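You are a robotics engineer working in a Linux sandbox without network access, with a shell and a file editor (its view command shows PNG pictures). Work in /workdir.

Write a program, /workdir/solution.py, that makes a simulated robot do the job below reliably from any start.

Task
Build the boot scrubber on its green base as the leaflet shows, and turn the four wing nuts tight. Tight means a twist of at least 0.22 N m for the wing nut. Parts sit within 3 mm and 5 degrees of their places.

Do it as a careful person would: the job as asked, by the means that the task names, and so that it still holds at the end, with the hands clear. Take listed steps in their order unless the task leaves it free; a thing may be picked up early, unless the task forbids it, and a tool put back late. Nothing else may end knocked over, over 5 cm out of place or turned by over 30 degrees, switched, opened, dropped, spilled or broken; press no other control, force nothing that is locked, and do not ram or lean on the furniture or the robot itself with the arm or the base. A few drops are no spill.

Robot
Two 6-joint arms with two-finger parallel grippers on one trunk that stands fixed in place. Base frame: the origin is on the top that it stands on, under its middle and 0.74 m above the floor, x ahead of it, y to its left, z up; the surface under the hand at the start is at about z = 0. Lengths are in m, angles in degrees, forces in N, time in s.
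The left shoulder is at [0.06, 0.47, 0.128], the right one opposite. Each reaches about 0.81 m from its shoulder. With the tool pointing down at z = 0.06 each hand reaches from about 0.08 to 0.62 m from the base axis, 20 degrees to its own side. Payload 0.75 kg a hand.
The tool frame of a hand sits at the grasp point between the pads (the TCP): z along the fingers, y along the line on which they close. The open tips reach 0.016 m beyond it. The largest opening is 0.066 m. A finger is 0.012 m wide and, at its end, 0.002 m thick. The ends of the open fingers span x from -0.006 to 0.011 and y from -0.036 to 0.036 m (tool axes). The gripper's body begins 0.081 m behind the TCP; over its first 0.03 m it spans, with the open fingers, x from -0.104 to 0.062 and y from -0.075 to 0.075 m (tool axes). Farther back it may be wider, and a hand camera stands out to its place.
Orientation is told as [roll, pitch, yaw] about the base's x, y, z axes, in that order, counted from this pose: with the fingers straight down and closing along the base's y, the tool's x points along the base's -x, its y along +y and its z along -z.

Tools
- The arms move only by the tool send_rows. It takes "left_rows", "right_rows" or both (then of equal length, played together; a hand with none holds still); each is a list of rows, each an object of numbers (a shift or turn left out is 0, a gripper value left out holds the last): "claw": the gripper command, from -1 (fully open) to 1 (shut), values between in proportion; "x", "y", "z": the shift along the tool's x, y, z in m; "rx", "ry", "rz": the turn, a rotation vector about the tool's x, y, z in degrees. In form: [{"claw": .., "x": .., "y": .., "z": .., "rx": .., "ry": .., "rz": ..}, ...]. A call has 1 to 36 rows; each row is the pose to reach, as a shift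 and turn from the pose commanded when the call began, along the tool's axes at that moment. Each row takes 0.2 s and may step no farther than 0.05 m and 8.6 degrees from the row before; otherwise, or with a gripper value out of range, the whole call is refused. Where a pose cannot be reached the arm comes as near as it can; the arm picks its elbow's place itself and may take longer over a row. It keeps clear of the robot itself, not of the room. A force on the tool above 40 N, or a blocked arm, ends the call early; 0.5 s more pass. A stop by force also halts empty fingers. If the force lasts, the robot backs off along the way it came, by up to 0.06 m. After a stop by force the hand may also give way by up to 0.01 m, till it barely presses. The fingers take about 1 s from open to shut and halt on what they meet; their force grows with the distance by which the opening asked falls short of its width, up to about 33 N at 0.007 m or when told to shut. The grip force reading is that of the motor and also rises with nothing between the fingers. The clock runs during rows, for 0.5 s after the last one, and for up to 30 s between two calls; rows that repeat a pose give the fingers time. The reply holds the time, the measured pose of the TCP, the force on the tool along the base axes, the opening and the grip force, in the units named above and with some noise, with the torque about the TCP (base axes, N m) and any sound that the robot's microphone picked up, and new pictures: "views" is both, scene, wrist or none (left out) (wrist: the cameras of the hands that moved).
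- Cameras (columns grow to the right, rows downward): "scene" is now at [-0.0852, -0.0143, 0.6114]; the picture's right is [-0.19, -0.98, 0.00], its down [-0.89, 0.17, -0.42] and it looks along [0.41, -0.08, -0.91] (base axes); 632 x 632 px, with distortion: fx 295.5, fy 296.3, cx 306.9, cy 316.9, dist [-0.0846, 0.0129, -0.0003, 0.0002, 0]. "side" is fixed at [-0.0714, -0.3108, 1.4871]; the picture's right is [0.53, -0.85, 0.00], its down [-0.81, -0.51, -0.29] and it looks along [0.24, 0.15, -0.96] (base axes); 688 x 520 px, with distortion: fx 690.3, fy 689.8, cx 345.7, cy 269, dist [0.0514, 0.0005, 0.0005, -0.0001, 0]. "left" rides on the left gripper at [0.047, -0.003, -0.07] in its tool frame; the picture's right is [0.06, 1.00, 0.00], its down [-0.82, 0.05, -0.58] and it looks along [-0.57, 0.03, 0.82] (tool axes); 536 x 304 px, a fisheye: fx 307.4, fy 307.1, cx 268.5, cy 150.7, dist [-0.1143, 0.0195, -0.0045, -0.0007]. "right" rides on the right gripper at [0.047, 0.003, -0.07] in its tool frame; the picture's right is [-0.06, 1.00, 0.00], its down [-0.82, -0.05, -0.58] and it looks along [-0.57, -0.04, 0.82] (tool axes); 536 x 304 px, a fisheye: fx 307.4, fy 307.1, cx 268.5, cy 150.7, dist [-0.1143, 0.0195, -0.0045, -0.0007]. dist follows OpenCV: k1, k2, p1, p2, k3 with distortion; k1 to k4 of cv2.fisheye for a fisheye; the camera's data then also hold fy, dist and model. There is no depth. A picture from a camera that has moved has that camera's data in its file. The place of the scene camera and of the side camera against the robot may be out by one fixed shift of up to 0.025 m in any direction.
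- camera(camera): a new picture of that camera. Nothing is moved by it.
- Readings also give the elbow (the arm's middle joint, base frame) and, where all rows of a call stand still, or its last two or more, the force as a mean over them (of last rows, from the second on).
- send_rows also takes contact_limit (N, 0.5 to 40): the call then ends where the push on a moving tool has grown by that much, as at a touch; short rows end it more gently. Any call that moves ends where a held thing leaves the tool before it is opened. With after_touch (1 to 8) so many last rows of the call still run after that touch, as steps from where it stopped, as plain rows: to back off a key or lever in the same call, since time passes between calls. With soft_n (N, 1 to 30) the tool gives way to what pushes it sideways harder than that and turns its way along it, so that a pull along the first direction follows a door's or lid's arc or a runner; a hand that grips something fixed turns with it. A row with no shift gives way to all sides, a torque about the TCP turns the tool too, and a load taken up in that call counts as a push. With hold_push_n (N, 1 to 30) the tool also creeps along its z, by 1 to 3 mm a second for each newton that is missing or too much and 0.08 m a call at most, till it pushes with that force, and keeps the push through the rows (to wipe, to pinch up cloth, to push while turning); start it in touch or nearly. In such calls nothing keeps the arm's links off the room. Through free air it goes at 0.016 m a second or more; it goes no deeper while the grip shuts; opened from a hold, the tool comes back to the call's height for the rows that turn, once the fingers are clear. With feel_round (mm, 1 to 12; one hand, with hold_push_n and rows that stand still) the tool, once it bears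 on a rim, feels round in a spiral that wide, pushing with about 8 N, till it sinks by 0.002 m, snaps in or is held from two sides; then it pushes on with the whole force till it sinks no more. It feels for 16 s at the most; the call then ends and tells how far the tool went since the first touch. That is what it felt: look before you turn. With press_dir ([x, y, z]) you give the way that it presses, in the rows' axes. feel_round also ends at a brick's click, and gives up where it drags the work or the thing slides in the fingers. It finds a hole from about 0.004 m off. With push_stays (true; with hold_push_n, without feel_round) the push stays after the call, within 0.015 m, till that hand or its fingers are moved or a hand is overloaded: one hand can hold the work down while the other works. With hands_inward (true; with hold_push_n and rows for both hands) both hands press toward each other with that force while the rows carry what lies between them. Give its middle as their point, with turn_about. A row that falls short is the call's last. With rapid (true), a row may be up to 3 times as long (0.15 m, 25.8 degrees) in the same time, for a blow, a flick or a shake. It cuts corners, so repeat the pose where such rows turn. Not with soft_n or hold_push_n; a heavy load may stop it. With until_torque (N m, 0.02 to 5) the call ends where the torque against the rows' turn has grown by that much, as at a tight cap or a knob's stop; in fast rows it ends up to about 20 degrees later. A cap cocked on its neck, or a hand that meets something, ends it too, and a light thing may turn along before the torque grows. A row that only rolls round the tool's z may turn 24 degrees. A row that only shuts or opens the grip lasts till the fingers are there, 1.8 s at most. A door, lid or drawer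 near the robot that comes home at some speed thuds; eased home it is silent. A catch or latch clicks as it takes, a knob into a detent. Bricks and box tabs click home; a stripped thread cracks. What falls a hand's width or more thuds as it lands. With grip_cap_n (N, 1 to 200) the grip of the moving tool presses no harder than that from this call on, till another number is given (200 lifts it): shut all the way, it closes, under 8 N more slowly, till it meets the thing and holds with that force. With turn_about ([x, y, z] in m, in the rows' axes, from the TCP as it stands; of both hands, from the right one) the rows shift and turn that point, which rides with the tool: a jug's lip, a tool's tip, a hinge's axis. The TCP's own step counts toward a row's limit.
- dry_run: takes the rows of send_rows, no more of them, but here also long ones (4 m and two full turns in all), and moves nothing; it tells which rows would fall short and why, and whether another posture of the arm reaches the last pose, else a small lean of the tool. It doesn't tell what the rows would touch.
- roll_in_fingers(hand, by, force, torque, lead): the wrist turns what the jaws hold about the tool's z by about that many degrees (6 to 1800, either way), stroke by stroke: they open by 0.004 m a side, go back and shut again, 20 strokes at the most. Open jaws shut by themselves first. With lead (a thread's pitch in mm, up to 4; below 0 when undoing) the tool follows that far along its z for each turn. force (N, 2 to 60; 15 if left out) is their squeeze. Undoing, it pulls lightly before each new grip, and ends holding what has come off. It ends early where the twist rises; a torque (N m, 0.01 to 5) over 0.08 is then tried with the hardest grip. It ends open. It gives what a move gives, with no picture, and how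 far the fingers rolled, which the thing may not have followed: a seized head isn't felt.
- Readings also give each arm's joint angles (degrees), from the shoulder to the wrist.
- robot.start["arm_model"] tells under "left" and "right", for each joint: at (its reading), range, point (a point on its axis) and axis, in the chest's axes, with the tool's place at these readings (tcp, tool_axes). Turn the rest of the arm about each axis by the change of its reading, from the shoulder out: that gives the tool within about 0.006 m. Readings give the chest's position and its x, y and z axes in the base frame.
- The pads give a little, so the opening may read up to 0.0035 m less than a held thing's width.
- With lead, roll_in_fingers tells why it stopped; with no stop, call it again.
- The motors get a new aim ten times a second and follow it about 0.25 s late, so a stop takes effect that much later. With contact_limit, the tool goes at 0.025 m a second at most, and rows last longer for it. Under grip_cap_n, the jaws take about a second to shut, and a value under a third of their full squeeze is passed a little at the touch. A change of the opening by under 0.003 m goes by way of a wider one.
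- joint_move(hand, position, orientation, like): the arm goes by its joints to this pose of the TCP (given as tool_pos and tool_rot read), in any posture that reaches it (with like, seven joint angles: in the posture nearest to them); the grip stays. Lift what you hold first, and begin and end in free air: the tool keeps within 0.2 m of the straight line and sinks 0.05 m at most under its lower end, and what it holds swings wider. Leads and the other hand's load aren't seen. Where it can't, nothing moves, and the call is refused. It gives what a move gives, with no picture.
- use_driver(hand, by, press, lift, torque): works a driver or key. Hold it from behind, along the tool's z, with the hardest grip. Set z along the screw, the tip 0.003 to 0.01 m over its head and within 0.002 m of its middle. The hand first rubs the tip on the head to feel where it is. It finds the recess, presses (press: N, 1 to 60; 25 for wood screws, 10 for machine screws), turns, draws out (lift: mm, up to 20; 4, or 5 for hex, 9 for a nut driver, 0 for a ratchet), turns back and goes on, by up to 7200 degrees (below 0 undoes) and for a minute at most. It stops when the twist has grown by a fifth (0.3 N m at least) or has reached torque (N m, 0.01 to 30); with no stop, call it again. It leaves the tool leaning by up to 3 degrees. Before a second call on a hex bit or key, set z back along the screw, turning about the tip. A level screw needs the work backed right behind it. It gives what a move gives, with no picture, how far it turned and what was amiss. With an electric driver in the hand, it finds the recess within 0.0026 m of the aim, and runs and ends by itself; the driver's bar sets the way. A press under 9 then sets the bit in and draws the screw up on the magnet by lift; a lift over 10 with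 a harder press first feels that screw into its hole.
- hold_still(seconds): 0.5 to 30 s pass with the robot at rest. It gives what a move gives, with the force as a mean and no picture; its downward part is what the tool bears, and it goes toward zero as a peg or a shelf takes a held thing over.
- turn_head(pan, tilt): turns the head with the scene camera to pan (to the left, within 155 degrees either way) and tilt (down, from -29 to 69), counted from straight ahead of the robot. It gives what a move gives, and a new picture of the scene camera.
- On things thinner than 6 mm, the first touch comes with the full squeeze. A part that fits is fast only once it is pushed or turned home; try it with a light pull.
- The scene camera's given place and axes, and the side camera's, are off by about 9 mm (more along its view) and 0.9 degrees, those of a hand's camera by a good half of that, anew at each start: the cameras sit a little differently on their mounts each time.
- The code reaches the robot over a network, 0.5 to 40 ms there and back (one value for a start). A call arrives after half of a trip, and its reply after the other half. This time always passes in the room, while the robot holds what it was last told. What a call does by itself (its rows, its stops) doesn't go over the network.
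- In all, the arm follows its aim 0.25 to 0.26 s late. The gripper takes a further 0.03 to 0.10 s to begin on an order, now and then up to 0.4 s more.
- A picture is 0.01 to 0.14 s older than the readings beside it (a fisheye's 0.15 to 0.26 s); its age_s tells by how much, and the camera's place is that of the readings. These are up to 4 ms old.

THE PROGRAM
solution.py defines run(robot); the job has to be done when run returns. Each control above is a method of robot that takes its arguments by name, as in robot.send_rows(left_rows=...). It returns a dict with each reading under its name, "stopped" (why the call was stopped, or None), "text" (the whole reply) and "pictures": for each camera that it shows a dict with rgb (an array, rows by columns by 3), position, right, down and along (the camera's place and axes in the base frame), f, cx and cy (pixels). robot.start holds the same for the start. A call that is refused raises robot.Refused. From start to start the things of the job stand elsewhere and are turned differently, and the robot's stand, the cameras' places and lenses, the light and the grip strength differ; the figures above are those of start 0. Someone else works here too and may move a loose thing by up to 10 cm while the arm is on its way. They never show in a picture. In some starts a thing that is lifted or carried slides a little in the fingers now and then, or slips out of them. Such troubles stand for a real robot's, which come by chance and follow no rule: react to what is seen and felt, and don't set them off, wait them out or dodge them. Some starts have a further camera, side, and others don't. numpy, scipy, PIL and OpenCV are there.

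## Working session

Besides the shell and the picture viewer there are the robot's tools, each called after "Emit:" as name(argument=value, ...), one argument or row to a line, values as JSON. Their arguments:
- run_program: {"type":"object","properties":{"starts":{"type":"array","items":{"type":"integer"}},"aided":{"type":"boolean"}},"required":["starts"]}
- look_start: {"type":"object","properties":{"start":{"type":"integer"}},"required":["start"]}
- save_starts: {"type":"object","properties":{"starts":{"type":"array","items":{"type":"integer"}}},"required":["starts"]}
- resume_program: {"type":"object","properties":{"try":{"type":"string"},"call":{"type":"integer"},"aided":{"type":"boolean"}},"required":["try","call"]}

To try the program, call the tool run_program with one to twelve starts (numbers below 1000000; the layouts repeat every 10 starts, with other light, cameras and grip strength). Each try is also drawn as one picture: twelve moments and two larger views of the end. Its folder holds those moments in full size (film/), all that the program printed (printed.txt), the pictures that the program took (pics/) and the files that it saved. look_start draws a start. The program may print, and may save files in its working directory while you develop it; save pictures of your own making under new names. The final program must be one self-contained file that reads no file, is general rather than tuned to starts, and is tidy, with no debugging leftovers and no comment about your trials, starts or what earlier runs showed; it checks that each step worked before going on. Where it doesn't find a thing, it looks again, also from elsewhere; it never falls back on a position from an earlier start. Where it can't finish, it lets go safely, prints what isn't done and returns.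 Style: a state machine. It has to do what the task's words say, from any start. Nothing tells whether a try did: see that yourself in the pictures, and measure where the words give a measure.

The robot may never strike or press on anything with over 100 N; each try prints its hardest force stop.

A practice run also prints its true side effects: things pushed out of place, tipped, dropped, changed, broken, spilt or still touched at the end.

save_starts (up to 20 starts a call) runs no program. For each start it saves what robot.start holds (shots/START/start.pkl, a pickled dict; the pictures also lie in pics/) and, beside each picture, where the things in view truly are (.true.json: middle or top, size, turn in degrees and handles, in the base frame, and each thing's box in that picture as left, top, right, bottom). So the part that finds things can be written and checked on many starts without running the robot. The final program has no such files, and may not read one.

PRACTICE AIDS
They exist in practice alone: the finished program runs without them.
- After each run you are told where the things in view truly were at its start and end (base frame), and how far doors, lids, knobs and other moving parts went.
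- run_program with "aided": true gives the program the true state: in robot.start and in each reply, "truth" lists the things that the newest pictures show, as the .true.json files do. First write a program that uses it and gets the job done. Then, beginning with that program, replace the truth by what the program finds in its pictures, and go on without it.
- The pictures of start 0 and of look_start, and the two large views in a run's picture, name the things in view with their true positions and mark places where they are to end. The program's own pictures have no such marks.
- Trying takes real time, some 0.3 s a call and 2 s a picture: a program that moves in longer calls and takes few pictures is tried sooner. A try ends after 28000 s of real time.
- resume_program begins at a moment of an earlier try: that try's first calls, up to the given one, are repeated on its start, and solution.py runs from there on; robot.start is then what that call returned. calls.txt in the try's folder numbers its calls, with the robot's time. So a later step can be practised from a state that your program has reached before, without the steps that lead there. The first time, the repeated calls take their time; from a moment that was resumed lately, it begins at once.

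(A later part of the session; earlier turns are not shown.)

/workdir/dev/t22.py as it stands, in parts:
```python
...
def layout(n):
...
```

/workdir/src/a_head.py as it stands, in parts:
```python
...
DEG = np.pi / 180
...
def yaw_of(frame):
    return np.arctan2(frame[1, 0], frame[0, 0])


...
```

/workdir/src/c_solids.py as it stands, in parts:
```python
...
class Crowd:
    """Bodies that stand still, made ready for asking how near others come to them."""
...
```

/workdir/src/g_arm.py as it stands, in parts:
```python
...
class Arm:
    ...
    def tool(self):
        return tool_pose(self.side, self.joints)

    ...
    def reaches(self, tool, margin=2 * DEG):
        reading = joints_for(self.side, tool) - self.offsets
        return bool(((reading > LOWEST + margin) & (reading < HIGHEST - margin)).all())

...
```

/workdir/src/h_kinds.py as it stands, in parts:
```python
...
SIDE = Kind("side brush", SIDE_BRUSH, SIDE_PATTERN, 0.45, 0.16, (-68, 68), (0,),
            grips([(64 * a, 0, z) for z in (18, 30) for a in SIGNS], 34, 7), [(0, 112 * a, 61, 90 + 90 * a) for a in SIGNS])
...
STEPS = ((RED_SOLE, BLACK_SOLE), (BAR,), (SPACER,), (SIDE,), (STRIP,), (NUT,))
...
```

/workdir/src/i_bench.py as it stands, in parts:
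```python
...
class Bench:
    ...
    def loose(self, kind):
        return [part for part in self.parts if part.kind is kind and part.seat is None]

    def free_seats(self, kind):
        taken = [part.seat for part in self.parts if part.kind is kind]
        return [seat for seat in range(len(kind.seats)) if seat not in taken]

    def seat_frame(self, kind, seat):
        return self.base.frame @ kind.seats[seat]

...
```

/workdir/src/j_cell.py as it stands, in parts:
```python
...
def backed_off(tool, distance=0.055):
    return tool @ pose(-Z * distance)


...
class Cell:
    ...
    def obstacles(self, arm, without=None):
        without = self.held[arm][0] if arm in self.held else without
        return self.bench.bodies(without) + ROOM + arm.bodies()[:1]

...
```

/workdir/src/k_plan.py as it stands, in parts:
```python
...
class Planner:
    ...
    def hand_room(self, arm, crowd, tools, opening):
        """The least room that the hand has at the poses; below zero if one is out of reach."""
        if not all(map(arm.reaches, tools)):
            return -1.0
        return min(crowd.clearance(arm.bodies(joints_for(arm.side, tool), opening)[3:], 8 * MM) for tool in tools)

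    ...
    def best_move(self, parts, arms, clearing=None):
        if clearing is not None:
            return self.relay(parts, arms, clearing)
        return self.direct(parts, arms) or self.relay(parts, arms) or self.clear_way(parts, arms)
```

```bash
cd /workdir/dev; cat > t24.py <<'E'
from t22 import *
b=layout(7); B=b.bench; P=b.planner
for step in STEPS[:3]:
    for k in step:
        for p in B.loose(k): p.seat=B.free_seats(p.kind)[0]; p.frame=B.seat_frame(p.kind,p.seat)
print([(p.kind.name,p.frame[:2,3].round(3),round(yaw_of(p.frame)/DEG)) for p in B.parts if p.seat is None])
m=P.best_move(B.loose(SIDE),b.arms); print(m.part.frame[:2,3],m.seat); m.part.frame,m.part.seat=m.target,m.seat
p=B.loose(SIDE)[0]
for arm in b.arms:
    crowd=Crowd(b.cell.obstacles(arm,p))
    for g in SIDE.grips:
        t=p.frame@g.tool
        if arm.reaches(t): print(arm.side,g.tool[:3,3]*1e3,round(g.tilt/DEG),round(P.hand_room(arm,crowd,[t,backed_off(t)],g.opening)*1e3,1))
E
python3 t24.py | head -70
```

```text
[('side brush', array([ 0.321, -0.071]), 178), ('cover strip', array([ 0.28 , -0.302]), -24), ('side brush', array([ 0.265, -0.167]), 173), ('cover strip', array([ 0.256, -0.354]), -24), ('wing nut', array([0.489, 0.174]), 80), ('wing nut', array([ 0.389, -0.177]), -34)]
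[ 0.265 -0.167] 0
left [67.6  0.  34. ] 0 -14.1
left [60.4  0.  34. ] 0 -13.9
left [69.792  0.    34.039] 8 -14.5
left [65.338  0.    35.041] 8 -1000.0
left [58.208  0.    34.039] 8 -1000.0
left [62.662  0.    35.041] 8 -13.8
left [67.6  0.  46. ] 0 -13.7
left [60.4  0.  46. ] 0 -14.0
left [-53.75    0.     32.994] 26 -15.5
left [-60.222  -0.     36.151] 26 -15.3
left [71.871  0.    33.766] 16 -13.8
left [64.95  -0.    35.751] 16 -13.0
left [69.792  0.    46.039] 8 -13.3
left [65.338  0.    47.041] 8 -1000.0
left [58.208  0.    46.039] 8 -1000.0
left [62.662  0.    47.041] 8 -13.6
left [-51.683   0.     31.767] 36 -13.9
left [-57.508  -0.     35.999] 36 -15.4
left [74.25   0.    32.994] 26 -13.0
left [67.778 -0.    36.151] 26 -13.0
left [71.871  0.    45.766] 16 -13.1
left [64.95  -0.    47.751] 16 -13.2
left [-50.141   0.     30.304] 45 -15.1
left [-55.232  -0.     35.395] 45 -14.0
left [-53.75    0.     44.994] 26 -14.6
left [-60.222  -0.     48.151] 26 -14.6
left [76.317  0.    31.767] 36 -10.6
left [70.492 -0.    35.999] 36 -12.2
left [74.25   0.    44.994] 26 -12.8
left [67.778 -0.    48.151] 26 -12.9
left [-51.683   0.     43.767] 36 -15.8
left [-57.508  -0.     47.999] 36 -15.6
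left [77.859  0.    30.304] 45 -6.1
left [72.768 -0.    35.395] 45 -8.3
left [76.317  0.    43.767] 36 -11.0
left [70.492 -0.    47.999] 36 -12.1
left [-50.141   0.     42.304] 45 -14.2
left [-55.232  -0.     47.395] 45 -15.1
left [77.859  0.    42.304] 45 -7.0
left [72.768 -0.    47.395] 45 -9.0
right [-60.4   0.   34. ] 0 -11.0
right [-67.6   0.   34. ] 0 -11.5
right [-58.208   0.     34.039] 8 -11.7
right [-62.662   0.     35.041] 8 -12.0
right [-69.792   0.     34.039] 8 -12.0
right [-65.338   0.     35.041] 8 -12.8
right [67.6  0.  34. ] 0 -14.1
right [60.4  0.  34. ] 0 -13.9
right [-56.129   0.     33.766] 16 -15.1
right [-64.95    0.     35.751] 16 -11.8
right [-71.871   0.     33.766] 16 -11.4
right [-63.05   -0.     35.751] 16 -14.0
right [-60.4   0.   46. ] 0 -11.8
right [-67.6   0.   46. ] 0 -11.5
right [69.792  0.    34.039] 8 -14.5
right [65.338  0.    35.041] 8 -13.8
right [58.208  0.    34.039] 8 -14.7
right [62.662  0.    35.041] 8 -13.8
right [67.6  0.  46. ] 0 -13.7
right [60.4  0.  46. ] 0 -14.0
right [-53.75    0.     32.994] 26 -15.5
right [-67.778   0.     36.151] 26 -1000.0
right [-74.25    0.     32.994] 26 -1000.0
right [-60.222  -0.     36.151] 26 -15.3
right [-58.208   0.     46.039] 8 -12.9
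right [-62.662   0.     47.041] 8 -11.0
right [-69.792   0.     46.039] 8 -11.0
right [-65.338   0.     47.041] 8 -12.1
```

Emit:
look_start(
  start=7,
)

```text
time_s: 0.0
left_tool_pos: [0.3523, 0.3311, 0.259]
left_tool_rot: [0.5, 1.0, -0.1]
left_wrist_force: [0.4, -0.5, 0.1]
left_wrist_torque: [0.02, -0.01, 0.03]
left_opening: 0.066
left_gripper_force: 0.1
left_joint angles: [25.4, -5.9, 0.0, 90.9, 0.0, 96.1, 25.2]
left_elbow: [0.086, 0.458, 0.433]
right_tool_pos: [0.3958, -0.4715, 0.2529]
right_tool_rot: [0.0, 1.1, 0.0]
right_wrist_force: [0.3, 0.1, -0.3]
right_wrist_torque: [0.01, 0.0, 0.03]
right_opening: 0.066
right_gripper_force: 0.1
right_joint angles: [-0.3, -3.7, 0.0, 89.6, 0.0, 95.2, -0.3]
right_elbow: [0.0998, -0.4701, 0.4311]
chest position: [-0.0001, -0.0001, 0.1279]
chest axes: [[1.0, 0.0, 0.0], [0.0, 1.0, 0.0], [0.0, 0.0, 1.0]]
head pan, tilt: [12.7, 51.8]
pictures: runs/019_start7/pics/000_scene.png, runs/019_start7/pics/000_right.png, runs/019_start7/pics/000_left.png, runs/019_start7/pics/000_side.png
```

View /workdir/runs/019_start7/pics/000_scene.png

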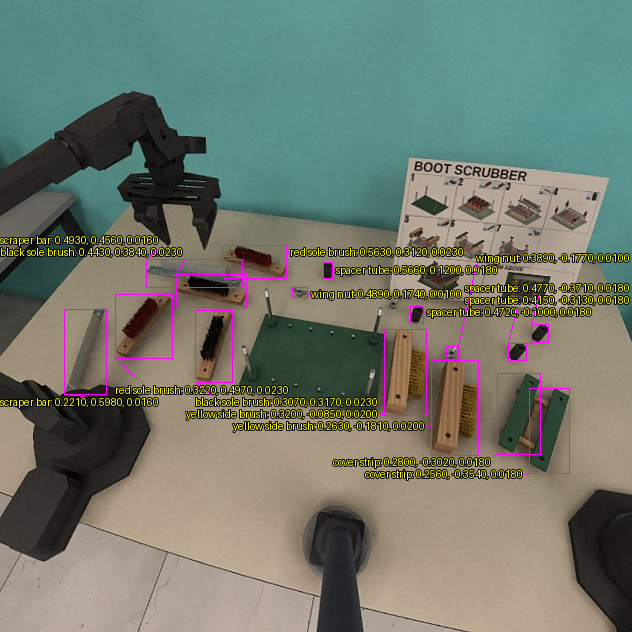

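Emit:
run_program(
  starts=[30,31,33,34,35,36,38,39],
)

```text
start 30: the program ran to its end; ended at 3910 s after 1653 calls; force stops 20, the hardest at 44 N; side effects: none; picture: runs/020_start30/film.png
truly, at the start (base frame, m): black sole brush middle [0.486, -0.126, 0.023], turned 177.0 degrees; red sole brush middle [0.396, 0.086, 0.023], turned -38.0 degrees; red sole brush middle [0.234, 0.274, 0.023], turned -96.0 degrees; black sole brush middle [0.109, 0.128, 0.023], turned -109.0 degrees; scraper bar middle [0.256, 0.362, 0.016], turned 6.0 degrees; yellow side brush middle [0.295, -0.352, 0.02], turned -97.0 degrees; cover strip middle [0.222, -0.554, 0.018], turned -90.0 degrees; scraper bar middle [0.512, 0.106, 0.016], turned -90.0 degrees; yellow side brush middle [0.292, -0.454, 0.02], turned -85.0 degrees; cover strip middle [0.221, -0.612, 0.018], turned -90.0 degrees; spacer tube middle [0.577, -0.102, 0.018], turned -14.0 degrees; spacer tube middle [0.473, -0.248, 0.018], turned -33.0 degrees; spacer tube middle [0.394, -0.606, 0.018], turned 157.0 degrees; spacer tube middle [0.416, -0.373, 0.018], turned -97.0 degrees; wing nut middle [0.275, -0.673, 0.01], turned 61.0 degrees; wing nut middle [0.44, -0.165, 0.01], turned 98.0 degrees
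truly, at the end (base frame, m): black sole brush middle [0.313, -0.219, 0.032], turned 90.0 degrees; red sole brush middle [0.314, -0.127, 0.032], turned -90.0 degrees; red sole brush middle [0.313, -0.174, 0.032], turned 90.0 degrees; black sole brush middle [0.313, -0.081, 0.032], turned 90.0 degrees; scraper bar middle [0.381, -0.15, 0.041], turned 90.0 degrees; yellow side brush middle [0.314, -0.053, 0.084], turned -90.0 degrees; cover strip middle [0.312, -0.262, 0.108], turned -90.0 degrees; scraper bar middle [0.245, -0.15, 0.041], turned -90.0 degrees; yellow side brush middle [0.313, -0.248, 0.084], turned 90.0 degrees; cover strip middle [0.314, -0.038, 0.108], turned -90.0 degrees; spacer tube middle [0.244, -0.261, 0.047], turned 15.0 degrees; spacer tube middle [0.381, -0.262, 0.047], turned -35.0 degrees; spacer tube middle [0.246, -0.038, 0.047], turned -114.0 degrees; spacer tube middle [0.382, -0.038, 0.047], turned -95.0 degrees; wing nut middle [0.249, -0.212, 0.037], turned 85.0 degrees; wing nut middle [0.245, -0.262, 0.128], turned 29.0 degrees
setback in grasp: the red sole brush has been moved
setback in bring: a pose is out of reach
setback in bring: a pose is out of reach
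setback in bring: a pose is out of reach
setback in bring: a pose is out of reach
setback in search: no spacer tube is found that can be taken
setback in start_nut: row 1 steps farther than a row can; nothing moved
setback in start_nut: row 1 steps farther than a row can; nothing moved
setback in start_nut: row 1 steps farther than a row can; nothing moved
setback in start_nut: row 1 steps farther than a row can; nothing moved
setback in run_down: row 1 steps farther than a row can; nothing moved
setback in start_nut: row 1 steps farther than a row can; nothing moved
setback in start_nut: row 1 steps farther than a row can; nothing moved
setback in insert: row 1 steps farther than a row can; nothing moved
setback in align: the wing nut is not seen in the fingers
setback in start_nut: row 1 steps farther than a row can; nothing moved
setback in align: the wing nut is not seen in the fingers
not done: 2 x wing nut
t 3910 calls 1644

start 31: the program ran to its end; ended at 519 s after 277 calls; force stops 0; side effects: none; picture: runs/020_start31/film.png
truly, at the start (base frame, m): black sole brush middle [0.148, 0.286, 0.023], turned 95.0 degrees; red sole brush middle [0.165, 0.352, 0.023], turned -83.0 degrees; red sole brush middle [0.53, 0.387, 0.023], turned -26.0 degrees; black sole brush middle [0.3, 0.488, 0.023], turned 154.0 degrees; scraper bar middle [0.394, 0.448, 0.016], turned -92.0 degrees; yellow side brush middle [0.211, -0.095, 0.02], turned -83.0 degrees; cover strip middle [0.281, -0.276, 0.018], turned -94.0 degrees; scraper bar middle [0.446, 0.361, 0.016], turned -90.0 degrees; yellow side brush middle [0.178, -0.195, 0.02], turned -87.0 degrees; cover strip middle [0.277, -0.334, 0.018], turned -94.0 degrees; spacer tube middle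 [0.53, 0.131, 0.018], turned -151.0 degrees; spacer tube middle [0.393, -0.042, 0.018], turned 160.0 degrees; spacer tube middle [0.444, -0.161, 0.018], turned -4.0 degrees; spacer tube middle [0.433, -0.435, 0.018], turned 7.0 degrees; wing nut middle [0.405, 0.2, 0.01], turned 149.0 degrees; wing nut middle [0.442, 0.072, 0.01], turned -124.0 degrees
truly, at the end (base frame, m): black sole brush middle [0.148, 0.286, 0.023], turned 95.0 degrees; red sole brush middle [0.165, 0.352, 0.023], turned -83.0 degrees; red sole brush middle [0.53, 0.387, 0.023], turned -26.0 degrees; black sole brush middle [0.266, 0.169, 0.032], turned 90.0 degrees; scraper bar middle [0.394, 0.448, 0.016], turned -92.0 degrees; yellow side brush middle [0.211, -0.095, 0.02], turned -83.0 degrees; cover strip middle [0.281, -0.276, 0.018], turned -94.0 degrees; scraper bar middle [0.446, 0.361, 0.016], turned -90.0 degrees; yellow side brush middle [0.178, -0.195, 0.02], turned -87.0 degrees; cover strip middle [0.277, -0.334, 0.018], turned -94.0 degrees; spacer tube middle [0.53, 0.131, 0.018], turned -151.0 degrees; spacer tube middle [0.393, -0.042, 0.018], turned 160.0 degrees; spacer tube middle [0.444, -0.161, 0.018], turned -4.0 degrees; spacer tube middle [0.433, -0.435, 0.018], turned 7.0 degrees; wing nut middle [0.405, 0.2, 0.01], turned 149.0 degrees; wing nut middle [0.442, 0.072, 0.01], turned -124.0 degrees
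setback in grasp: the fingers did not get down
setback in grasp: the fingers did not get down
setback in grasp: the fingers did not get down
setback in grasp: the fingers did not get down
setback in grasp: the fingers did not get down
setback in grasp: the fingers did not get down
setback in grasp: the fingers did not get down
setback in grasp: the fingers did not get down
setback in grasp: the fingers did not get down
not done: 2 x red sole brush, 1 x black sole brush, 2 x scraper bar, 4 x spacer tube, 2 x side brush, 2 x cover strip, 4 x wing nut
t 519 calls 277

start 33: the program ran to its end; ended at 1409 s after 552 calls; force stops 0; side effects: none; picture: runs/020_start33/film.png
truly, at the start (base frame, m): black sole brush middle [0.261, 0.346, 0.023], turned -88.0 degrees; red sole brush middle [0.553, 0.172, 0.023], turned 53.0 degrees; red sole brush middle [0.284, 0.593, 0.023], turned 51.0 degrees; black sole brush middle [0.268, 0.452, 0.023], turned -72.0 degrees; scraper bar middle [0.426, 0.481, 0.016], turned -93.0 degrees; yellow side brush middle [0.333, -0.06, 0.02], turned -90.0 degrees; cover strip middle [0.185, -0.235, 0.018], turned -79.0 degrees; scraper bar middle [0.572, 0.393, 0.016], turned -128.0 degrees; yellow side brush middle [0.31, -0.15, 0.02], turned -87.0 degrees; cover strip middle [0.196, -0.292, 0.018], turned -79.0 degrees; spacer tube middle [0.506, 0.023, 0.018], turned -90.0 degrees; spacer tube middle [0.513, -0.163, 0.018], turned -108.0 degrees; spacer tube middle [0.368, -0.269, 0.018], turned 147.0 degrees; spacer tube middle [0.385, -0.337, 0.018], turned 119.0 degrees; wing nut middle [0.505, -0.068, 0.01], turned 110.0 degrees; wing nut middle [0.382, -0.215, 0.01], turned 0.0 degrees
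truly, at the end (base frame, m): black sole brush middle [0.315, 0.081, 0.032], turned -90.0 degrees; red sole brush middle [0.316, 0.173, 0.032], turned 90.0 degrees; red sole brush middle [0.264, 0.566, 0.013], turned -129.0 degrees; black sole brush middle [0.315, 0.22, 0.032], turned -90.0 degrees; scraper bar middle [0.426, 0.481, 0.016], turned -93.0 degrees; yellow side brush middle [0.333, -0.06, 0.02], turned -90.0 degrees; cover strip middle [0.185, -0.235, 0.018], turned -79.0 degrees; scraper bar middle [0.572, 0.393, 0.016], turned -128.0 degrees; yellow side brush middle [0.31, -0.15, 0.02], turned -87.0 degrees; cover strip middle [0.196, -0.292, 0.018], turned -79.0 degrees; spacer tube middle [0.506, 0.023, 0.018], turned -90.0 degrees; spacer tube middle [0.513, -0.163, 0.018], turned -108.0 degrees; spacer tube middle [0.368, -0.269, 0.018], turned 147.0 degrees; spacer tube middle [0.385, -0.337, 0.018], turned 119.0 degrees; wing nut middle [0.505, -0.068, 0.01], turned 110.0 degrees; wing nut middle [0.382, -0.215, 0.01], turned 0.0 degrees
setback in bring: the left arm was stopped on its way
setback in search: no red sole brush is found that can be taken
setback in search: no red sole brush is found that can be taken
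setback in choose: no part gets to its seat
setback in search: no red sole brush is found that can be taken
setback in search: no red sole brush is found that can be taken
setback in search: no red sole brush is found that can be taken
setback in choose: no part gets to its seat
setback in search: no red sole brush is found that can be taken
not done: 1 x red sole brush, 2 x scraper bar, 4 x spacer tube, 2 x side brush, 2 x cover strip, 4 x wing nut
t 1408 calls 552

start 34: the program ran to its end; ended at 2380 s after 1089 calls; force stops 1, the hardest at 40 N; side effects: none; picture: runs/020_start34/film.png
truly, at the start (base frame, m): black sole brush middle [0.104, 0.138, 0.023], turned 119.0 degrees; red sole brush middle [0.225, 0.322, 0.023], turned -89.0 degrees; red sole brush middle [0.272, 0.457, 0.023], turned 84.0 degrees; black sole brush middle [0.279, 0.392, 0.023], turned -92.0 degrees; scraper bar middle [0.434, 0.372, 0.016], turned -85.0 degrees; yellow side brush middle [0.265, -0.132, 0.02], turned -90.0 degrees; cover strip middle [0.335, -0.323, 0.018], turned -91.0 degrees; scraper bar middle [0.619, 0.281, 0.016], turned 135.0 degrees; yellow side brush middle [0.271, -0.233, 0.02], turned -103.0 degrees; cover strip middle [0.334, -0.381, 0.018], turned -91.0 degrees; spacer tube middle [0.471, 0.144, 0.018], turned 128.0 degrees; spacer tube middle [0.578, 0.055, 0.018], turned 95.0 degrees; spacer tube middle [0.494, -0.173, 0.018], turned 62.0 degrees; spacer tube middle [0.48, -0.354, 0.018], turned -64.0 degrees; wing nut middle [0.576, 0.134, 0.01], turned 7.0 degrees; wing nut middle [0.465, -0.007, 0.01], turned 90.0 degrees
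truly, at the end (base frame, m): black sole brush middle [0.314, -0.018, 0.032], turned -90.0 degrees; red sole brush middle [0.315, 0.028, 0.032], turned -90.0 degrees; red sole brush middle [0.315, 0.074, 0.032], turned 90.0 degrees; black sole brush middle [0.315, 0.12, 0.032], turned -90.0 degrees; scraper bar middle [0.247, 0.049, 0.041], turned -90.0 degrees; yellow side brush middle [0.314, 0.147, 0.084], turned -90.0 degrees; cover strip middle [0.314, 0.162, 0.108], turned 90.0 degrees; scraper bar middle [0.383, 0.05, 0.041], turned 90.0 degrees; yellow side brush middle [0.314, -0.047, 0.084], turned 90.0 degrees; cover strip middle [0.315, -0.062, 0.108], turned -90.0 degrees; spacer tube middle [0.382, 0.162, 0.047], turned 130.0 degrees; spacer tube middle [0.246, 0.162, 0.047], turned 83.0 degrees; spacer tube middle [0.382, -0.062, 0.047], turned 80.0 degrees; spacer tube middle [0.247, -0.062, 0.047], turned 22.0 degrees; wing nut middle [0.576, 0.134, 0.01], turned 7.0 degrees; wing nut middle [0.086, -0.151, 0.01], turned 84.0 degrees
setback in run_down: row 1 steps farther than a row can; nothing moved
setback in insert: row 1 steps farther than a row can; nothing moved
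setback in start_nut: row 1 steps farther than a row can; nothing moved
setback in start_nut: row 1 steps farther than a row can; nothing moved
setback in insert: row 1 steps farther than a row can; nothing moved
setback in start_nut: row 1 steps farther than a row can; nothing moved
setback in start_nut: row 1 steps farther than a row can; nothing moved
setback in lay_down: the right arm was stopped on its way
setback in grasp: the wing nut has been moved
not done: 4 x wing nut
t 2380 calls 1082

start 35: the program ran to its end; ended at 3049 s after 1285 calls; force stops 0; side effects: none; picture: runs/020_start35/film.png
truly, at the start (base frame, m): black sole brush middle [0.151, 0.228, 0.023], turned -98.0 degrees; red sole brush middle [0.247, 0.297, 0.023], turned 97.0 degrees; red sole brush middle [0.348, 0.502, 0.023], turned -42.0 degrees; black sole brush middle [0.222, 0.379, 0.023], turned -75.0 degrees; scraper bar middle [0.458, 0.348, 0.016], turned -93.0 degrees; yellow side brush middle [0.299, -0.148, 0.02], turned -92.0 degrees; cover strip middle [0.176, -0.249, 0.018], turned -73.0 degrees; scraper bar middle [0.55, 0.357, 0.016], turned 79.0 degrees; yellow side brush middle [0.387, -0.252, 0.02], turned -86.0 degrees; cover strip middle [0.192, -0.305, 0.018], turned -73.0 degrees; spacer tube middle [0.481, 0.067, 0.018], turned -49.0 degrees; spacer tube middle [0.586, 0.081, 0.018], turned -92.0 degrees; spacer tube middle [0.504, -0.082, 0.018], turned -160.0 degrees; spacer tube middle [0.531, 0.022, 0.018], turned 39.0 degrees; wing nut middle [0.463, -0.076, 0.01], turned -92.0 degrees; wing nut middle [0.47, 0.122, 0.01], turned 93.0 degrees
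truly, at the end (base frame, m): black sole brush middle [0.314, -0.019, 0.032], turned -90.0 degrees; red sole brush middle [0.314, 0.028, 0.032], turned 90.0 degrees; red sole brush middle [0.315, 0.074, 0.032], turned -90.0 degrees; black sole brush middle [0.314, 0.12, 0.032], turned -90.0 degrees; scraper bar middle [0.246, 0.05, 0.041], turned -89.0 degrees; yellow side brush middle [0.314, 0.149, 0.084], turned -90.0 degrees; cover strip middle [0.314, 0.163, 0.108], turned 90.0 degrees; scraper bar middle [0.382, 0.051, 0.041], turned 90.0 degrees; yellow side brush middle [0.316, -0.047, 0.084], turned 90.0 degrees; cover strip middle [0.316, -0.061, 0.108], turned -90.0 degrees; spacer tube middle [0.382, 0.164, 0.047], turned 11.0 degrees; spacer tube middle [0.383, -0.061, 0.047], turned 38.0 degrees; spacer tube middle [0.247, -0.061, 0.047], turned -130.0 degrees; spacer tube middle [0.245, 0.163, 0.047], turned 10.0 degrees; wing nut middle [0.245, 0.162, 0.129], turned -88.0 degrees; wing nut middle [0.382, 0.163, 0.122], turned -162.0 degrees
setback in align: the red sole brush is not seen in the fingers
setback in grasp: the fingers did not get down
setback in grasp: the fingers did not get down
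setback in grasp: the side brush has slipped out
setback in start_nut: row 1 steps farther than a row can; nothing moved
setback in start_nut: row 1 steps farther than a row can; nothing moved
setback in insert: row 1 steps farther than a row can; nothing moved
setback in run_down: row 1 steps farther than a row can; nothing moved
setback in start_nut: row 1 steps farther than a row can; nothing moved
setback in search: no wing nut is found that can be taken
setback in choose: no part gets to its seat
setback in search: no wing nut is found that can be taken
setback in grasp: the fingers met something
setback in start_nut: row 1 steps farther than a row can; nothing moved
not done: 2 x wing nut
t 3049 calls 1279

start 36: the program ran to its end; ended at 1080 s after 446 calls; force stops 0; side effects: none; picture: runs/020_start36/film.png
truly, at the start (base frame, m): black sole brush middle [0.371, 0.341, 0.023], turned 83.0 degrees; red sole brush middle [0.381, 0.41, 0.023], turned -92.0 degrees; red sole brush middle [0.242, 0.615, 0.023], turned -123.0 degrees; black sole brush middle [0.394, 0.491, 0.023], turned -101.0 degrees; scraper bar middle [0.619, 0.249, 0.016], turned 1.0 degrees; yellow side brush middle [0.299, -0.05, 0.02], turned -85.0 degrees; cover strip middle [0.302, -0.229, 0.018], turned -88.0 degrees; scraper bar middle [0.571, 0.446, 0.016], turned 105.0 degrees; yellow side brush middle [0.34, -0.14, 0.02], turned -91.0 degrees; cover strip middle [0.304, -0.287, 0.018], turned -88.0 degrees; spacer tube middle [0.519, -0.141, 0.018], turned -98.0 degrees; spacer tube middle [0.421, -0.236, 0.018], turned 126.0 degrees; spacer tube middle [0.456, -0.028, 0.018], turned -111.0 degrees; spacer tube middle [0.451, -0.319, 0.018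], turned -135.0 degrees; wing nut middle [0.375, -0.366, 0.01], turned -128.0 degrees; wing nut middle [0.488, -0.244, 0.01], turned -45.0 degrees
truly, at the end (base frame, m): black sole brush middle [0.316, 0.081, 0.032], turned 90.0 degrees; red sole brush middle [0.315, 0.174, 0.032], turned -90.0 degrees; red sole brush middle [0.315, 0.127, 0.032], turned -90.0 degrees; black sole brush middle [0.315, 0.22, 0.032], turned -90.0 degrees; scraper bar middle [0.619, 0.249, 0.016], turned 1.0 degrees; yellow side brush middle [0.299, -0.05, 0.02], turned -85.0 degrees; cover strip middle [0.302, -0.229, 0.018], turned -88.0 degrees; scraper bar middle [0.383, 0.149, 0.041], turned 90.0 degrees; yellow side brush middle [0.34, -0.14, 0.02], turned -91.0 degrees; cover strip middle [0.304, -0.287, 0.018], turned -88.0 degrees; spacer tube middle [0.519, -0.141, 0.018], turned -98.0 degrees; spacer tube middle [0.421, -0.236, 0.018], turned 126.0 degrees; spacer tube middle [0.456, -0.028, 0.018], turned -111.0 degrees; spacer tube middle [0.451, -0.319, 0.018], turned -135.0 degrees; wing nut middle [0.375, -0.366, 0.01], turned -128.0 degrees; wing nut middle [0.488, -0.244, 0.01], turned -45.0 degrees
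setback in grasp: the red sole brush has been moved
setback in search: no scraper bar is found that can be taken
setback in search: no scraper bar is found that can be taken
setback in choose: no part gets to its seat
setback in search: no scraper bar is found that can be taken
setback in search: no scraper bar is found that can be taken
setback in choose: no part gets to its seat
setback in search: no scraper bar is found that can be taken
setback in search: no scraper bar is found that can be taken
setback in search: no scraper bar is found that can be taken
not done: 1 x scraper bar, 4 x spacer tube, 2 x side brush, 2 x cover strip, 4 x wing nut
t 1080 calls 446

start 38: the program ran to its end; ended at 95 s after 66 calls; force stops 0; side effects: none; picture: runs/020_start38/film.png
truly, at the start (base frame, m): black sole brush middle [0.238, 0.037, 0.023], turned -74.0 degrees; red sole brush middle [0.422, 0.221, 0.023], turned 1.0 degrees; red sole brush middle [0.101, 0.263, 0.023], turned 133.0 degrees; black sole brush middle [0.289, 0.185, 0.023], turned -91.0 degrees; scraper bar middle [0.489, 0.11, 0.016], turned -100.0 degrees; yellow side brush middle [0.264, -0.351, 0.02], turned -81.0 degrees; cover strip middle [0.305, -0.526, 0.018], turned -90.0 degrees; scraper bar middle [0.583, 0.052, 0.016], turned -99.0 degrees; yellow side brush middle [0.31, -0.453, 0.02], turned -95.0 degrees; cover strip middle [0.305, -0.584, 0.018], turned -90.0 degrees; spacer tube middle [0.454, -0.49, 0.018], turned -96.0 degrees; spacer tube middle [0.472, -0.353, 0.018], turned -6.0 degrees; spacer tube middle [0.423, -0.322, 0.018], turned -29.0 degrees; spacer tube middle [0.169, -0.577, 0.018], turned 129.0 degrees; wing nut middle [0.438, -0.444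, 0.01], turned 176.0 degrees; wing nut middle [0.526, -0.115, 0.01], turned 38.0 degrees
truly, at the end (base frame, m): black sole brush middle [0.238, 0.037, 0.023], turned -74.0 degrees; red sole brush middle [0.422, 0.221, 0.023], turned 1.0 degrees; red sole brush middle [0.101, 0.263, 0.023], turned 133.0 degrees; black sole brush middle [0.289, 0.185, 0.023], turned -91.0 degrees; scraper bar middle [0.489, 0.11, 0.016], turned -100.0 degrees; yellow side brush middle [0.264, -0.351, 0.02], turned -81.0 degrees; cover strip middle [0.305, -0.526, 0.018], turned -90.0 degrees; scraper bar middle [0.583, 0.052, 0.016], turned -99.0 degrees; yellow side brush middle [0.31, -0.453, 0.02], turned -95.0 degrees; cover strip middle [0.305, -0.584, 0.018], turned -90.0 degrees; spacer tube middle [0.454, -0.49, 0.018], turned -96.0 degrees; spacer tube middle [0.472, -0.353, 0.018], turned -6.0 degrees; spacer tube middle [0.423, -0.322, 0.018], turned -29.0 degrees; spacer tube middle [0.169, -0.577, 0.018], turned 129.0 degrees; wing nut middle [0.438, -0.444, 0.01], turned 176.0 degrees; wing nut middle [0.526, -0.115, 0.01], turned 38.0 degrees
setback in get_ready: the fingers were not seen
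setback in get_ready: the fingers were not seen
setback in get_ready: the fingers were not seen
setback in get_ready: the fingers were not seen
setback in get_ready: the fingers were not seen
setback in get_ready: the fingers were not seen
setback in get_ready: the fingers were not seen
setback in get_ready: the fingers were not seen
setback in get_ready: the fingers were not seen
not done: 2 x red sole brush, 2 x black sole brush, 2 x scraper bar, 4 x spacer tube, 2 x side brush, 2 x cover strip, 4 x wing nut
t 95 calls 66

start 39: the program ran to its end; ended at 2510 s after 1115 calls; force stops 0; side effects: none; picture: runs/020_start39/film.png
truly, at the start (base frame, m): black sole brush middle [0.333, 0.247, 0.023], turned -94.0 degrees; red sole brush middle [0.246, 0.317, 0.023], turned -88.0 degrees; red sole brush middle [0.282, 0.503, 0.023], turned 53.0 degrees; black sole brush middle [0.316, 0.406, 0.023], turned 94.0 degrees; scraper bar middle [0.46, 0.376, 0.016], turned -90.0 degrees; yellow side brush middle [0.341, -0.141, 0.02], turned 92.0 degrees; cover strip middle [0.301, -0.323, 0.018], turned -90.0 degrees; scraper bar middle [0.598, 0.319, 0.016], turned -98.0 degrees; yellow side brush middle [0.275, -0.241, 0.02], turned 82.0 degrees; cover strip middle [0.301, -0.381, 0.018], turned -90.0 degrees; spacer tube middle [0.588, 0.06, 0.018], turned 65.0 degrees; spacer tube middle [0.463, -0.069, 0.018], turned -168.0 degrees; spacer tube middle [0.257, -0.447, 0.018], turned 78.0 degrees; spacer tube middle [0.468, 0.015, 0.018], turned 57.0 degrees; wing nut middle [0.492, 0.108, 0.01], turned 45.0 degrees; wing nut middle [0.5, 0.059, 0.01], turned 168.0 degrees
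truly, at the end (base frame, m): black sole brush middle [0.316, -0.019, 0.032], turned -90.0 degrees; red sole brush middle [0.315, 0.074, 0.032], turned -90.0 degrees; red sole brush middle [0.314, 0.027, 0.032], turned 90.0 degrees; black sole brush middle [0.315, 0.119, 0.032], turned 90.0 degrees; scraper bar middle [0.247, 0.05, 0.041], turned -90.0 degrees; yellow side brush middle [0.316, -0.047, 0.084], turned 90.0 degrees; cover strip middle [0.314, 0.163, 0.108], turned 90.0 degrees; scraper bar middle [0.383, 0.05, 0.041], turned 90.0 degrees; yellow side brush middle [0.314, 0.148, 0.084], turned -90.0 degrees; cover strip middle [0.316, -0.062, 0.108], turned -90.0 degrees; spacer tube middle [0.383, 0.163, 0.047], turned 35.0 degrees; spacer tube middle [0.248, -0.062, 0.047], turned -137.0 degrees; spacer tube middle [0.384, -0.061, 0.047], turned 137.0 degrees; spacer tube middle [0.247, 0.163, 0.047], turned 51.0 degrees; wing nut middle [0.383, 0.163, 0.129], turned 91.0 degrees; wing nut middle [0.5, 0.059, 0.01], turned 168.0 degrees
setback in search: no spacer tube is found that can be taken
setback in run_down: row 1 steps farther than a row can; nothing moved
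setback in start_nut: row 1 steps farther than a row can; nothing moved
setback in insert: row 1 steps farther than a row can; nothing moved
setback in insert: row 1 steps farther than a row can; nothing moved
setback in start_nut: row 1 steps farther than a row can; nothing moved
setback in start_nut: row 1 steps farther than a row can; nothing moved
setback in start_nut: row 1 steps farther than a row can; nothing moved
setback in start_nut: row 1 steps farther than a row can; nothing moved
setback in insert: row 1 steps farther than a row can; nothing moved
not done: 4 x wing nut
t 2510 calls 1106
```

```bash
cd /workdir; grep -n -B12 -A3 "SETBACK" runs/020_start39/log.txt | cut -c1-220 | sed -n 20,130p
```

```text
787-[679 1452 c39]      glide r z 136.7 err [ 0.2  0.5  2.9  0.3  0.2 -0. ] F [-2.1, 1.1, 4.5] o 15.6 
788-[681 1452 c39]    fit d681_6_measure_held.jpg 12/19 106/112 | -0.9 -0.3 -0.8 -0.0 -0.1 -0.0
789-[681 1452 c39]    fit d681_7_measure_held.jpg 60/98 14/22 1/1 34/34 11/19 103/112 | 0.1 -0.2 0.8 -0.0 -0.0 -0.0 | -0.0 0.3 -0.7 0.0 -1.5 4.2 | -0.1 0.0 -0.1 -0.0 0.0 0.0
790-[681 1452 c39]   held 0.60 True from target [-0.3 -0.7  9.2 -0.6  1.4 -0. ] in hand [ -0.7   1.1  -0.2  -0.6   1.8 -25.9]
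791-[681 1452 c39]   on_pegs True
792-[681 1452 c39] == start_nut
793-[684 1465 c39]      glide r z 141.9 err [-0.3 -0.4 -4.8 -0.2 -0.1  0.1] F [-1.0, -1.8, -17.1] o 15.6 
794-[685 1467 c39]      glide r z 135.9 err [-0.2 -0.4  1.2 -0.1 -0.1  0.1] F [0.5, 1.2, 1.0] o 15.6 
795-[685 1467 c39] == run_down
796-[686 1468 c39]      open r 54.0 -> 53.6
797:[686 1468 c39] SETBACK run_down Refused('row 1 steps farther than a row can; nothing moved') Traceback (most recent call last):
798-  File "solution.py", line 2062, in logged
799-    try: return state()
800-                ~~~~~^^
--
930-[781 1708 c45]      glide r z 137.7 err [ 3.1  0.2  9.7  1.1 -0.8 -0.4] F [3.9, -4.0, 24.5] o 16.4 
931-[783 1708 c45]    fit d783_0_measure_held.jpg 9/21 108/116 | -1.2 -0.3 -0.6 -0.0 -0.1 -0.0
932-[783 1708 c45]    fit d783_1_measure_held.jpg 72/98 14/26 0/0 38/38 9/21 108/116 | -0.3 -0.2 0.7 0.0 -0.0 -0.0 | 0.3 -0.4 -0.8 -0.1 -0.5 0.2 | -0.1 -0.0 -0.1 -0.0 0.0 0.0
933-[783 1708 c45]   held 0.68 True from target [ 2.7 -0.2 16.1  0.6 -0.5 -0. ] in hand [ 2.4 -0.4  0.6  1.  -1.5 -0.9]
934-[783 1708 c45]   on_pegs False
935-[784 1716 c45]   FEEL (np.float64(0.006999999999999997), 0.003)
936-[785 1719 c45]      glide r z 137.0 err [ 7.1  0.4  8.4  1.  -1.6 -0.2] F [3.4, -0.8, 22.0] o 16.4 
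937-[787 1719 c45]    fit d787_2_measure_held.jpg 9/20 106/114 | -1.2 -0.3 -0.6 -0.0 -0.1 -0.0
938-[787 1719 c45]    fit d787_3_measure_held.jpg 77/100 14/27 0/0 38/39 9/20 107/115 | -0.3 -0.4 0.7 0.0 -0.0 -0.0 | 0.7 0.2 -1.0 -0.2 -2.4 -0.1 | -0.1 -0.0 -0.1 -0.0 0.0 0.0
939-[787 1719 c45]   held 0.70 True from target [ 7.1 -0.5 14.5 -0.4  0.2  0. ] in hand [ 2.3 -0.6  0.2  1.2 -3.9 -1.1]
940-[787 1719 c45]   on_pegs False
941-[787 1719 c45] == start_nut
942:[787 1719 c45] SETBACK start_nut Refused('row 1 steps farther than a row can; nothing moved') Traceback (most recent call last):
943-  File "solution.py", line 2062, in logged
944-    try: return state()
945-                ~~~~~^^
--
1001-[822 1816 c47]   held 0.51 True from target [ 1.6 -0.1 22.  -3.3 -0.3  0. ] in hand [  1.2   2.   -1.2  -0.7  -2.  -17.5]
1002-[822 1816 c47] == insert
1003-[823 1818 c47]      glide l z 146.4 err [-1.9  0.4 -2.8  0.4  0.4 -0.2] F [-3.6, 3.8, -1.1] o 15.9 
1004-[824 1819 c47]      glide l z 143.4 err [-0.7  0.1  0.1  0.1  0.2  0.2] F [-0.2, -0.8, -1.0] o 15.9 
1005-[825 1822 c47]      glide l z 135.9 err [ 1.7 -0.   1.  -0.1 -0.2  0.2] F [0.8, -0.2, 3.0] o 15.6 
1006-[827 1822 c48]    fit d827_0_measure_held.jpg 16/19 70/80 | -0.5 -1.2 -0.3 0.2 -0.1 -0.1
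1007-[827 1822 c48]    fit d827_1_measure_held.jpg 16/96 14/30 6/11 135/141 15/19 70/80 | 0.5 -2.0 -0.3 0.0 0.0 -0.1 | -0.4 0.2 0.2 0.0 -0.9 -0.1 | -0.1 -0.0 -0.0 -0.0 -0.0 0.0
1008-[827 1822 c48]   held 0.23 True from target [ 2.9 -0.3  7.7  0.7 -0.3  0. ] in hand [  1.8   3.8  -1.3  -0.5  -1.1 -17.7]
1009-[829 1822 c48]    fit d829_2_measure_held.jpg 16/19 71/80 | -0.5 -1.2 -0.3 0.1 -0.1 -0.1
1010-[829 1822 c48]    fit d829_3_measure_held.jpg 25/103 14/28 4/11 127/141 16/20 71/80 | 0.9 0.2 0.1 0.1 0.0 -0.1 | 0.5 0.1 -0.9 0.0 1.0 0.7 | -0.0 -0.1 -0.0 -0.0 -0.0 0.0
1011-[829 1822 c48]   held 0.29 True from target [  2.8  -2.8   9.6 -12.2  -2.3   0.1] in hand [  5.4   1.4  -2.3  -2.5 -14.1 -33. ]
1012-[829 1822 c48]   on_pegs False
1013:[829 1822 c48] SETBACK insert Refused('row 1 steps farther than a row can; nothing moved') Traceback (most recent call last):
1014-  File "solution.py", line 2062, in logged
1015-    try: return state()
1016-                ~~~~~^^
--
1076-[864 1919 c50]   held 0.33 True from target [ 0.5  1.8 20.6 -0.6  0.6 -0. ] in hand [-1.1  3.5  0.3 -0.  -4.  27.6]
1077-[864 1919 c50] == insert
1078-[865 1921 c50]      glide l z 148.0 err [-0.   0.6 -1.7  0.3  0.2 -0.2] F [-1.9, 3.3, -0.4] o 15.6 
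1079-[866 1922 c50]      glide l z 145.0 err [ 0.2 -0.7  0.5 -0.1  0.  -0.1] F [4.2, -4.1, 0.4] o 15.6 
1080-[867 1925 c50]      glide l z 137.5 err [ 2.3 -0.7  2.4 -0.4 -0.8 -0. ] F [2.1, 0.2, 5.0] o 15.6 
1081-[869 1925 c51]    fit d869_0_measure_held.jpg 19/20 60/67 | -0.5 -0.9 -0.2 0.2 -0.1 -0.0
1082-[869 1925 c51]    fit d869_1_measure_held.jpg 22/78 9/20 4/10 125/144 18/19 61/68 | 0.7 0.1 0.2 0.0 0.0 -0.0 | -0.0 -0.3 0.2 -0.1 -1.0 -2.8 | -0.0 -0.1 -0.0 0.0 -0.0 0.0
1083-[869 1925 c51]   held 0.31 True from target [ 2.2 -1.6  8.6  0.5 -0.9  0. ] in hand [-0.7  3.9  0.8 -0.2 -3.  24.7]
1084-[871 1925 c51]    fit d871_2_measure_held.jpg 18/19 59/67 | -0.5 -0.9 -0.2 0.2 -0.1 -0.0
1085-[871 1925 c51]    fit d871_3_measure_held.jpg 21/68 6/20 4/9 137/143 19/20 59/67 | 0.8 -2.3 0.2 0.1 0.0 -0.0 | 0.0 0.0 0.1 0.0 -0.7 0.4 | -0.0 -0.0 -0.0 -0.0 -0.0 0.0
1086-[871 1925 c51]   held 0.29 True from target [ 4.3  3.1  7.5  9.4 -1.2 -0. ] in hand [-6.3  2.7  2.5 -2.4  5.7 37. ]
1087-[871 1925 c51]   on_pegs False
1088:[871 1925 c51] SETBACK insert Refused('row 1 steps farther than a row can; nothing moved') Traceback (most recent call last):
1089-  File "solution.py", line 2062, in logged
1090-    try: return state()
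1091-                ~~~~~^^
--
1160-[912 2030 c54]   held 0.22 True from target [ 3.7 -1.9 10.3  1.1 -6.8 -0. ] in hand [  1.1  -5.7  -0.5  -3.  -11.6  32.2]
1161-[912 2030 c54]   on_pegs False
1162-[913 2039 c54]   FEEL (np.float64(0.006999999999999997), 0.003)
1163-[914 2041 c54]      glide l z 134.9 err [ 3.4 -0.1  4.3 -0.6 -1.1  0.6] F [6.3, -4.2, -0.8] o 15.6 
1164-[916 2041 c54]    fit d916_4_measure_held.jpg 20/22 62/65 | -0.5 -0.8 -0.2 0.2 -0.1 0.1
1165-[916 2041 c54]    fit d916_5_measure_held.jpg 20/94 11/23 22/26 114/135 19/21 60/63 | 0.6 -1.5 0.9 0.2 0.0 0.2 | 0.2 -0.0 1.4 0.0 0.1 0.9 | -0.1 -0.1 -0.0 0.0 -0.0 0.0
1166-[916 2041 c54]   held 0.25 True from target [ 4.6 -1.3  8.3 -0.9 -1.5 -0. ] in hand [  0.8  -7.4   1.8  -3.3 -11.6  33.2]
1167-[918 2041 c54]    fit d918_6_measure_held.jpg 20/21 60/64 | -0.5 -0.8 -0.2 0.2 -0.1 0.1
1168-[918 2041 c55]    fit d918_7_measure_held.jpg 33/82 11/25 22/26 113/138 20/22 61/64 | 0.6 -1.6 0.9 0.2 0.0 0.2 | 0.1 0.1 -0.8 -0.0 0.7 4.9 | -0.0 -0.1 -0.0 0.0 -0.0 0.0
1169-[918 2041 c55]   held 0.40 True from target [ 2.5 -2.3 10.3 -5.4 -8.6 -0.1] in hand [  3.5  -5.2   0.7  -7.6 -13.6  78.2]
1170-[918 2041 c55]   on_pegs False
1171-[918 2041 c55] == start_nut
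1172:[918 2041 c55] SETBACK start_nut Refused('row 1 steps farther than a row can; nothing moved') Traceback (most recent call last):
1173-  File "solution.py", line 2062, in logged
1174-    try: return state()
1175-                ~~~~~^^
--
1242-[959 2143 c58]   held 0.22 True from target [ 4.6 -3.8 12.  -5.1 -5.2 -0. ] in hand [ 0.3  7.2 -0.6  3.1  7.8 18.7]
1243-[959 2143 c58]   on_pegs False
1244-[960 2152 c58]   FEEL (np.float64(0.006999999999999997), 0.003)
1245-[961 2154 c58]      glide l z 135.2 err [ 4.6 -0.5  3.5 -0.4 -1.2  0.4] F [4.2, -1.3, 6.8] o 15.6 
1246-[963 2154 c58]    fit d963_8_measure_held.jpg 19/21 59/63 | -0.6 -0.8 -0.2 0.2 -0.1 0.0
1247-[963 2154 c58]    fit d963_9_measure_held.jpg 17/97 8/22 5/24 123/146 19/21 59/63 | 1.0 -0.8 0.2 0.0 0.0 0.3 | 0.4 -0.2 -1.3 -0.0 0.3 2.9 | -0.0 -0.1 -0.0 0.0 -0.0 0.0
1248-[963 2154 c58]   held 0.20 True from target [ 5.3 -2.4 11.1 -1.1 -1.5 -0. ] in hand [ 1.2  8.7 -1.8  3.4  7.4 21.8]
1249-[965 2154 c58]    fit d965_0_measure_held.jpg 19/21 59/63 | -0.6 -0.8 -0.1 0.2 -0.1 0.0
1250-[965 2154 c58]    fit d965_1_measure_held.jpg 16/98 13/24 1/24 125/144 19/23 59/63 | 1.0 -0.8 0.2 -0.0 0.0 0.2 | 0.8 -0.1 -0.6 -0.0 0.2 0.2 | -0.1 -0.1 -0.0 0.0 -0.0 0.0
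1251-[965 2154 c58]   held 0.23 True from target [ 6.8 -2.2 12.   7.2  0.   0. ] in hand [ 1.4  9.7 -3.4  1.4 15.2 14.5]
1252-[965 2154 c58]   on_pegs False
1253-[965 2154 c58] == start_nut
1254:[965 2154 c58] SETBACK start_nut Refused('row 1 steps farther than a row can; nothing moved') Traceback (most recent call last):
1255-  File "solution.py", line 2062, in logged
1256-    try: return state()
1257-                ~~~~~^^
--
1321-[1003 2254 c61]   held 0.20 True from target [-0.6 -2.3 10.3 -5.   3.8 -0. ] in hand [ 0.6  5.   1.8 -1.3 -7.9 32.9]
1322-[1003 2254 c61]   on_pegs False
1323-[1004 2262 c61]   FEEL (np.float64(0.006999999999999997), 0.003)
1324-[1005 2264 c61]      glide l z 138.5 err [ 0.6 -0.7  3.3 -0.3 -0.5 -0.1] F [-0.2, -1.9, 8.3] o 16.4 
1325-[1007 2264 c62]    fit d1007_2_measure_held.jpg 17/19 75/77 | -0.7 -1.1 -0.2 0.2 -0.1 0.0
1326-[1007 2264 c62]    fit d1007_3_measure_held.jpg 10/80 5/23 1/6 143/148 17/19 75/77 | 1.2 -1.9 0.1 -0.0 0.0 0.3 | -1.0 0.0 -0.3 -0.0 -0.0 4.6 | -0.1 -0.0 -0.0 0.0 -0.0 0.0
1327-[1007 2264 c62]   held 0.14 True from target [ 1.7 -1.9  9.9 -0.2  0.2 -0. ] in hand [-0.2  6.5  1.5 -1.7 -7.9 37.8]
1328-[1009 2264 c62]    fit d1009_4_measure_held.jpg 17/19 74/76 | -0.7 -1.1 -0.2 0.2 -0.1 0.0
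1329-[1009 2264 c62]    fit d1009_5_measure_held.jpg 20/72 5/22 0/6 138/146 18/21 78/80 | 1.2 -2.0 0.1 -0.0 0.1 0.3 | 0.6 -0.1 -0.6 -0.0 1.9 -1.2 | -0.0 -0.0 -0.0 0.0 -0.0 0.0
1330-[1009 2264 c62]   held 0.26 True from target [  4.5  -3.9  15.1 -10.9  -3.1   0.1] in hand [  2.8  10.1  -2.1   2.5 -17.5  21. ]
1331-[1009 2264 c62]   on_pegs False
```

```bash
cd /workdir; tail -qn1 runs/020_start*/log.txt; ls -la --time-style=full-iso runs/020_start30/log.txt runs/020_start38/log.txt; sed -n 797,815p runs/020_start39/log.txt | cut -c1-160; grep -h -A22 "SETBACK.*Refused" runs/020_start3*/log.txt | grep -E "in (sweep|feel_around|glide|swing|settle|run_down|start_nut|insert)$" | sort | uniq -c
```

```text
[1644 3910 c94] real 4792
[277 519 c15] real 447
[552 1408 c39] real 1229
[1082 2380 c63] real 2915
[1279 3049 c71] real 3692
[446 1080 c40] real 987
[66 95 c3] real 92
[1106 2510 c69] real 2904
-rw-r--r-- 1 agent agent 183421 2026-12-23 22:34:20.073915236 +0000 runs/020_start30/log.txt
-rw-r--r-- 1 agent agent   1971 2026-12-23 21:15:43.080487333 +0000 runs/020_start38/log.txt
[686 1468 c39] SETBACK run_down Refused('row 1 steps farther than a row can; nothing moved') Traceback (most recent call last):
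  File "solution.py", line 2062, in logged
    try: return state()
                ~~~~~^^
  File "solution.py", line 1876, in run_down
    self.sweep(-np.pi, 0, 20 * DEG, rapid=True)
    ~~~~~~~~~~^^^^^^^^^^^^^^^^^^^^^^^^^^^^^^^^^
  File "solution.py", line 1843, in sweep
    return arm.play([joints_for(arm.side, arm.leaned(tool)) for tool in tools], free=False, **options)
           ~~~~~~~~^^^^^^^^^^^^^^^^^^^^^^^^^^^^^^^^^^^^^^^^^^^^^^^^^^^^^^^^^^^^^^^^^^^^^^^^^^^^^^^^^^^
  File "solution.py", line 835, in play
    stopped = self.send(aims[first:first + 36], opening, **options)
  File "solution.py", line 2046, in send
    before=(NOW[0],arm.aim,arm.reading,arm.aim_known); r=_send(arm,aims,opening,**o)
                                                         ~~~~~^^^^^^^^^^^^^^^^^^^^^^
  File "solution.py", line 816, in send
    self.note(self.robot.send_rows(**{self.side + "_rows": rows}, **options))
              ~~~~~~~~~~~~~~~~~~~~^^^^^^^^^^^^^^^^^^^^^^^^^^^^^^^^^^^^^^^^^^
  File "solution.py", line 1982, in g
      7   File "solution.py", line 1803, in feel_around
      7   File "solution.py", line 1814, in insert
     24   File "solution.py", line 1843, in sweep
     20   File "solution.py", line 1855, in start_nut
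      4   File "solution.py", line 1876, in run_down
```

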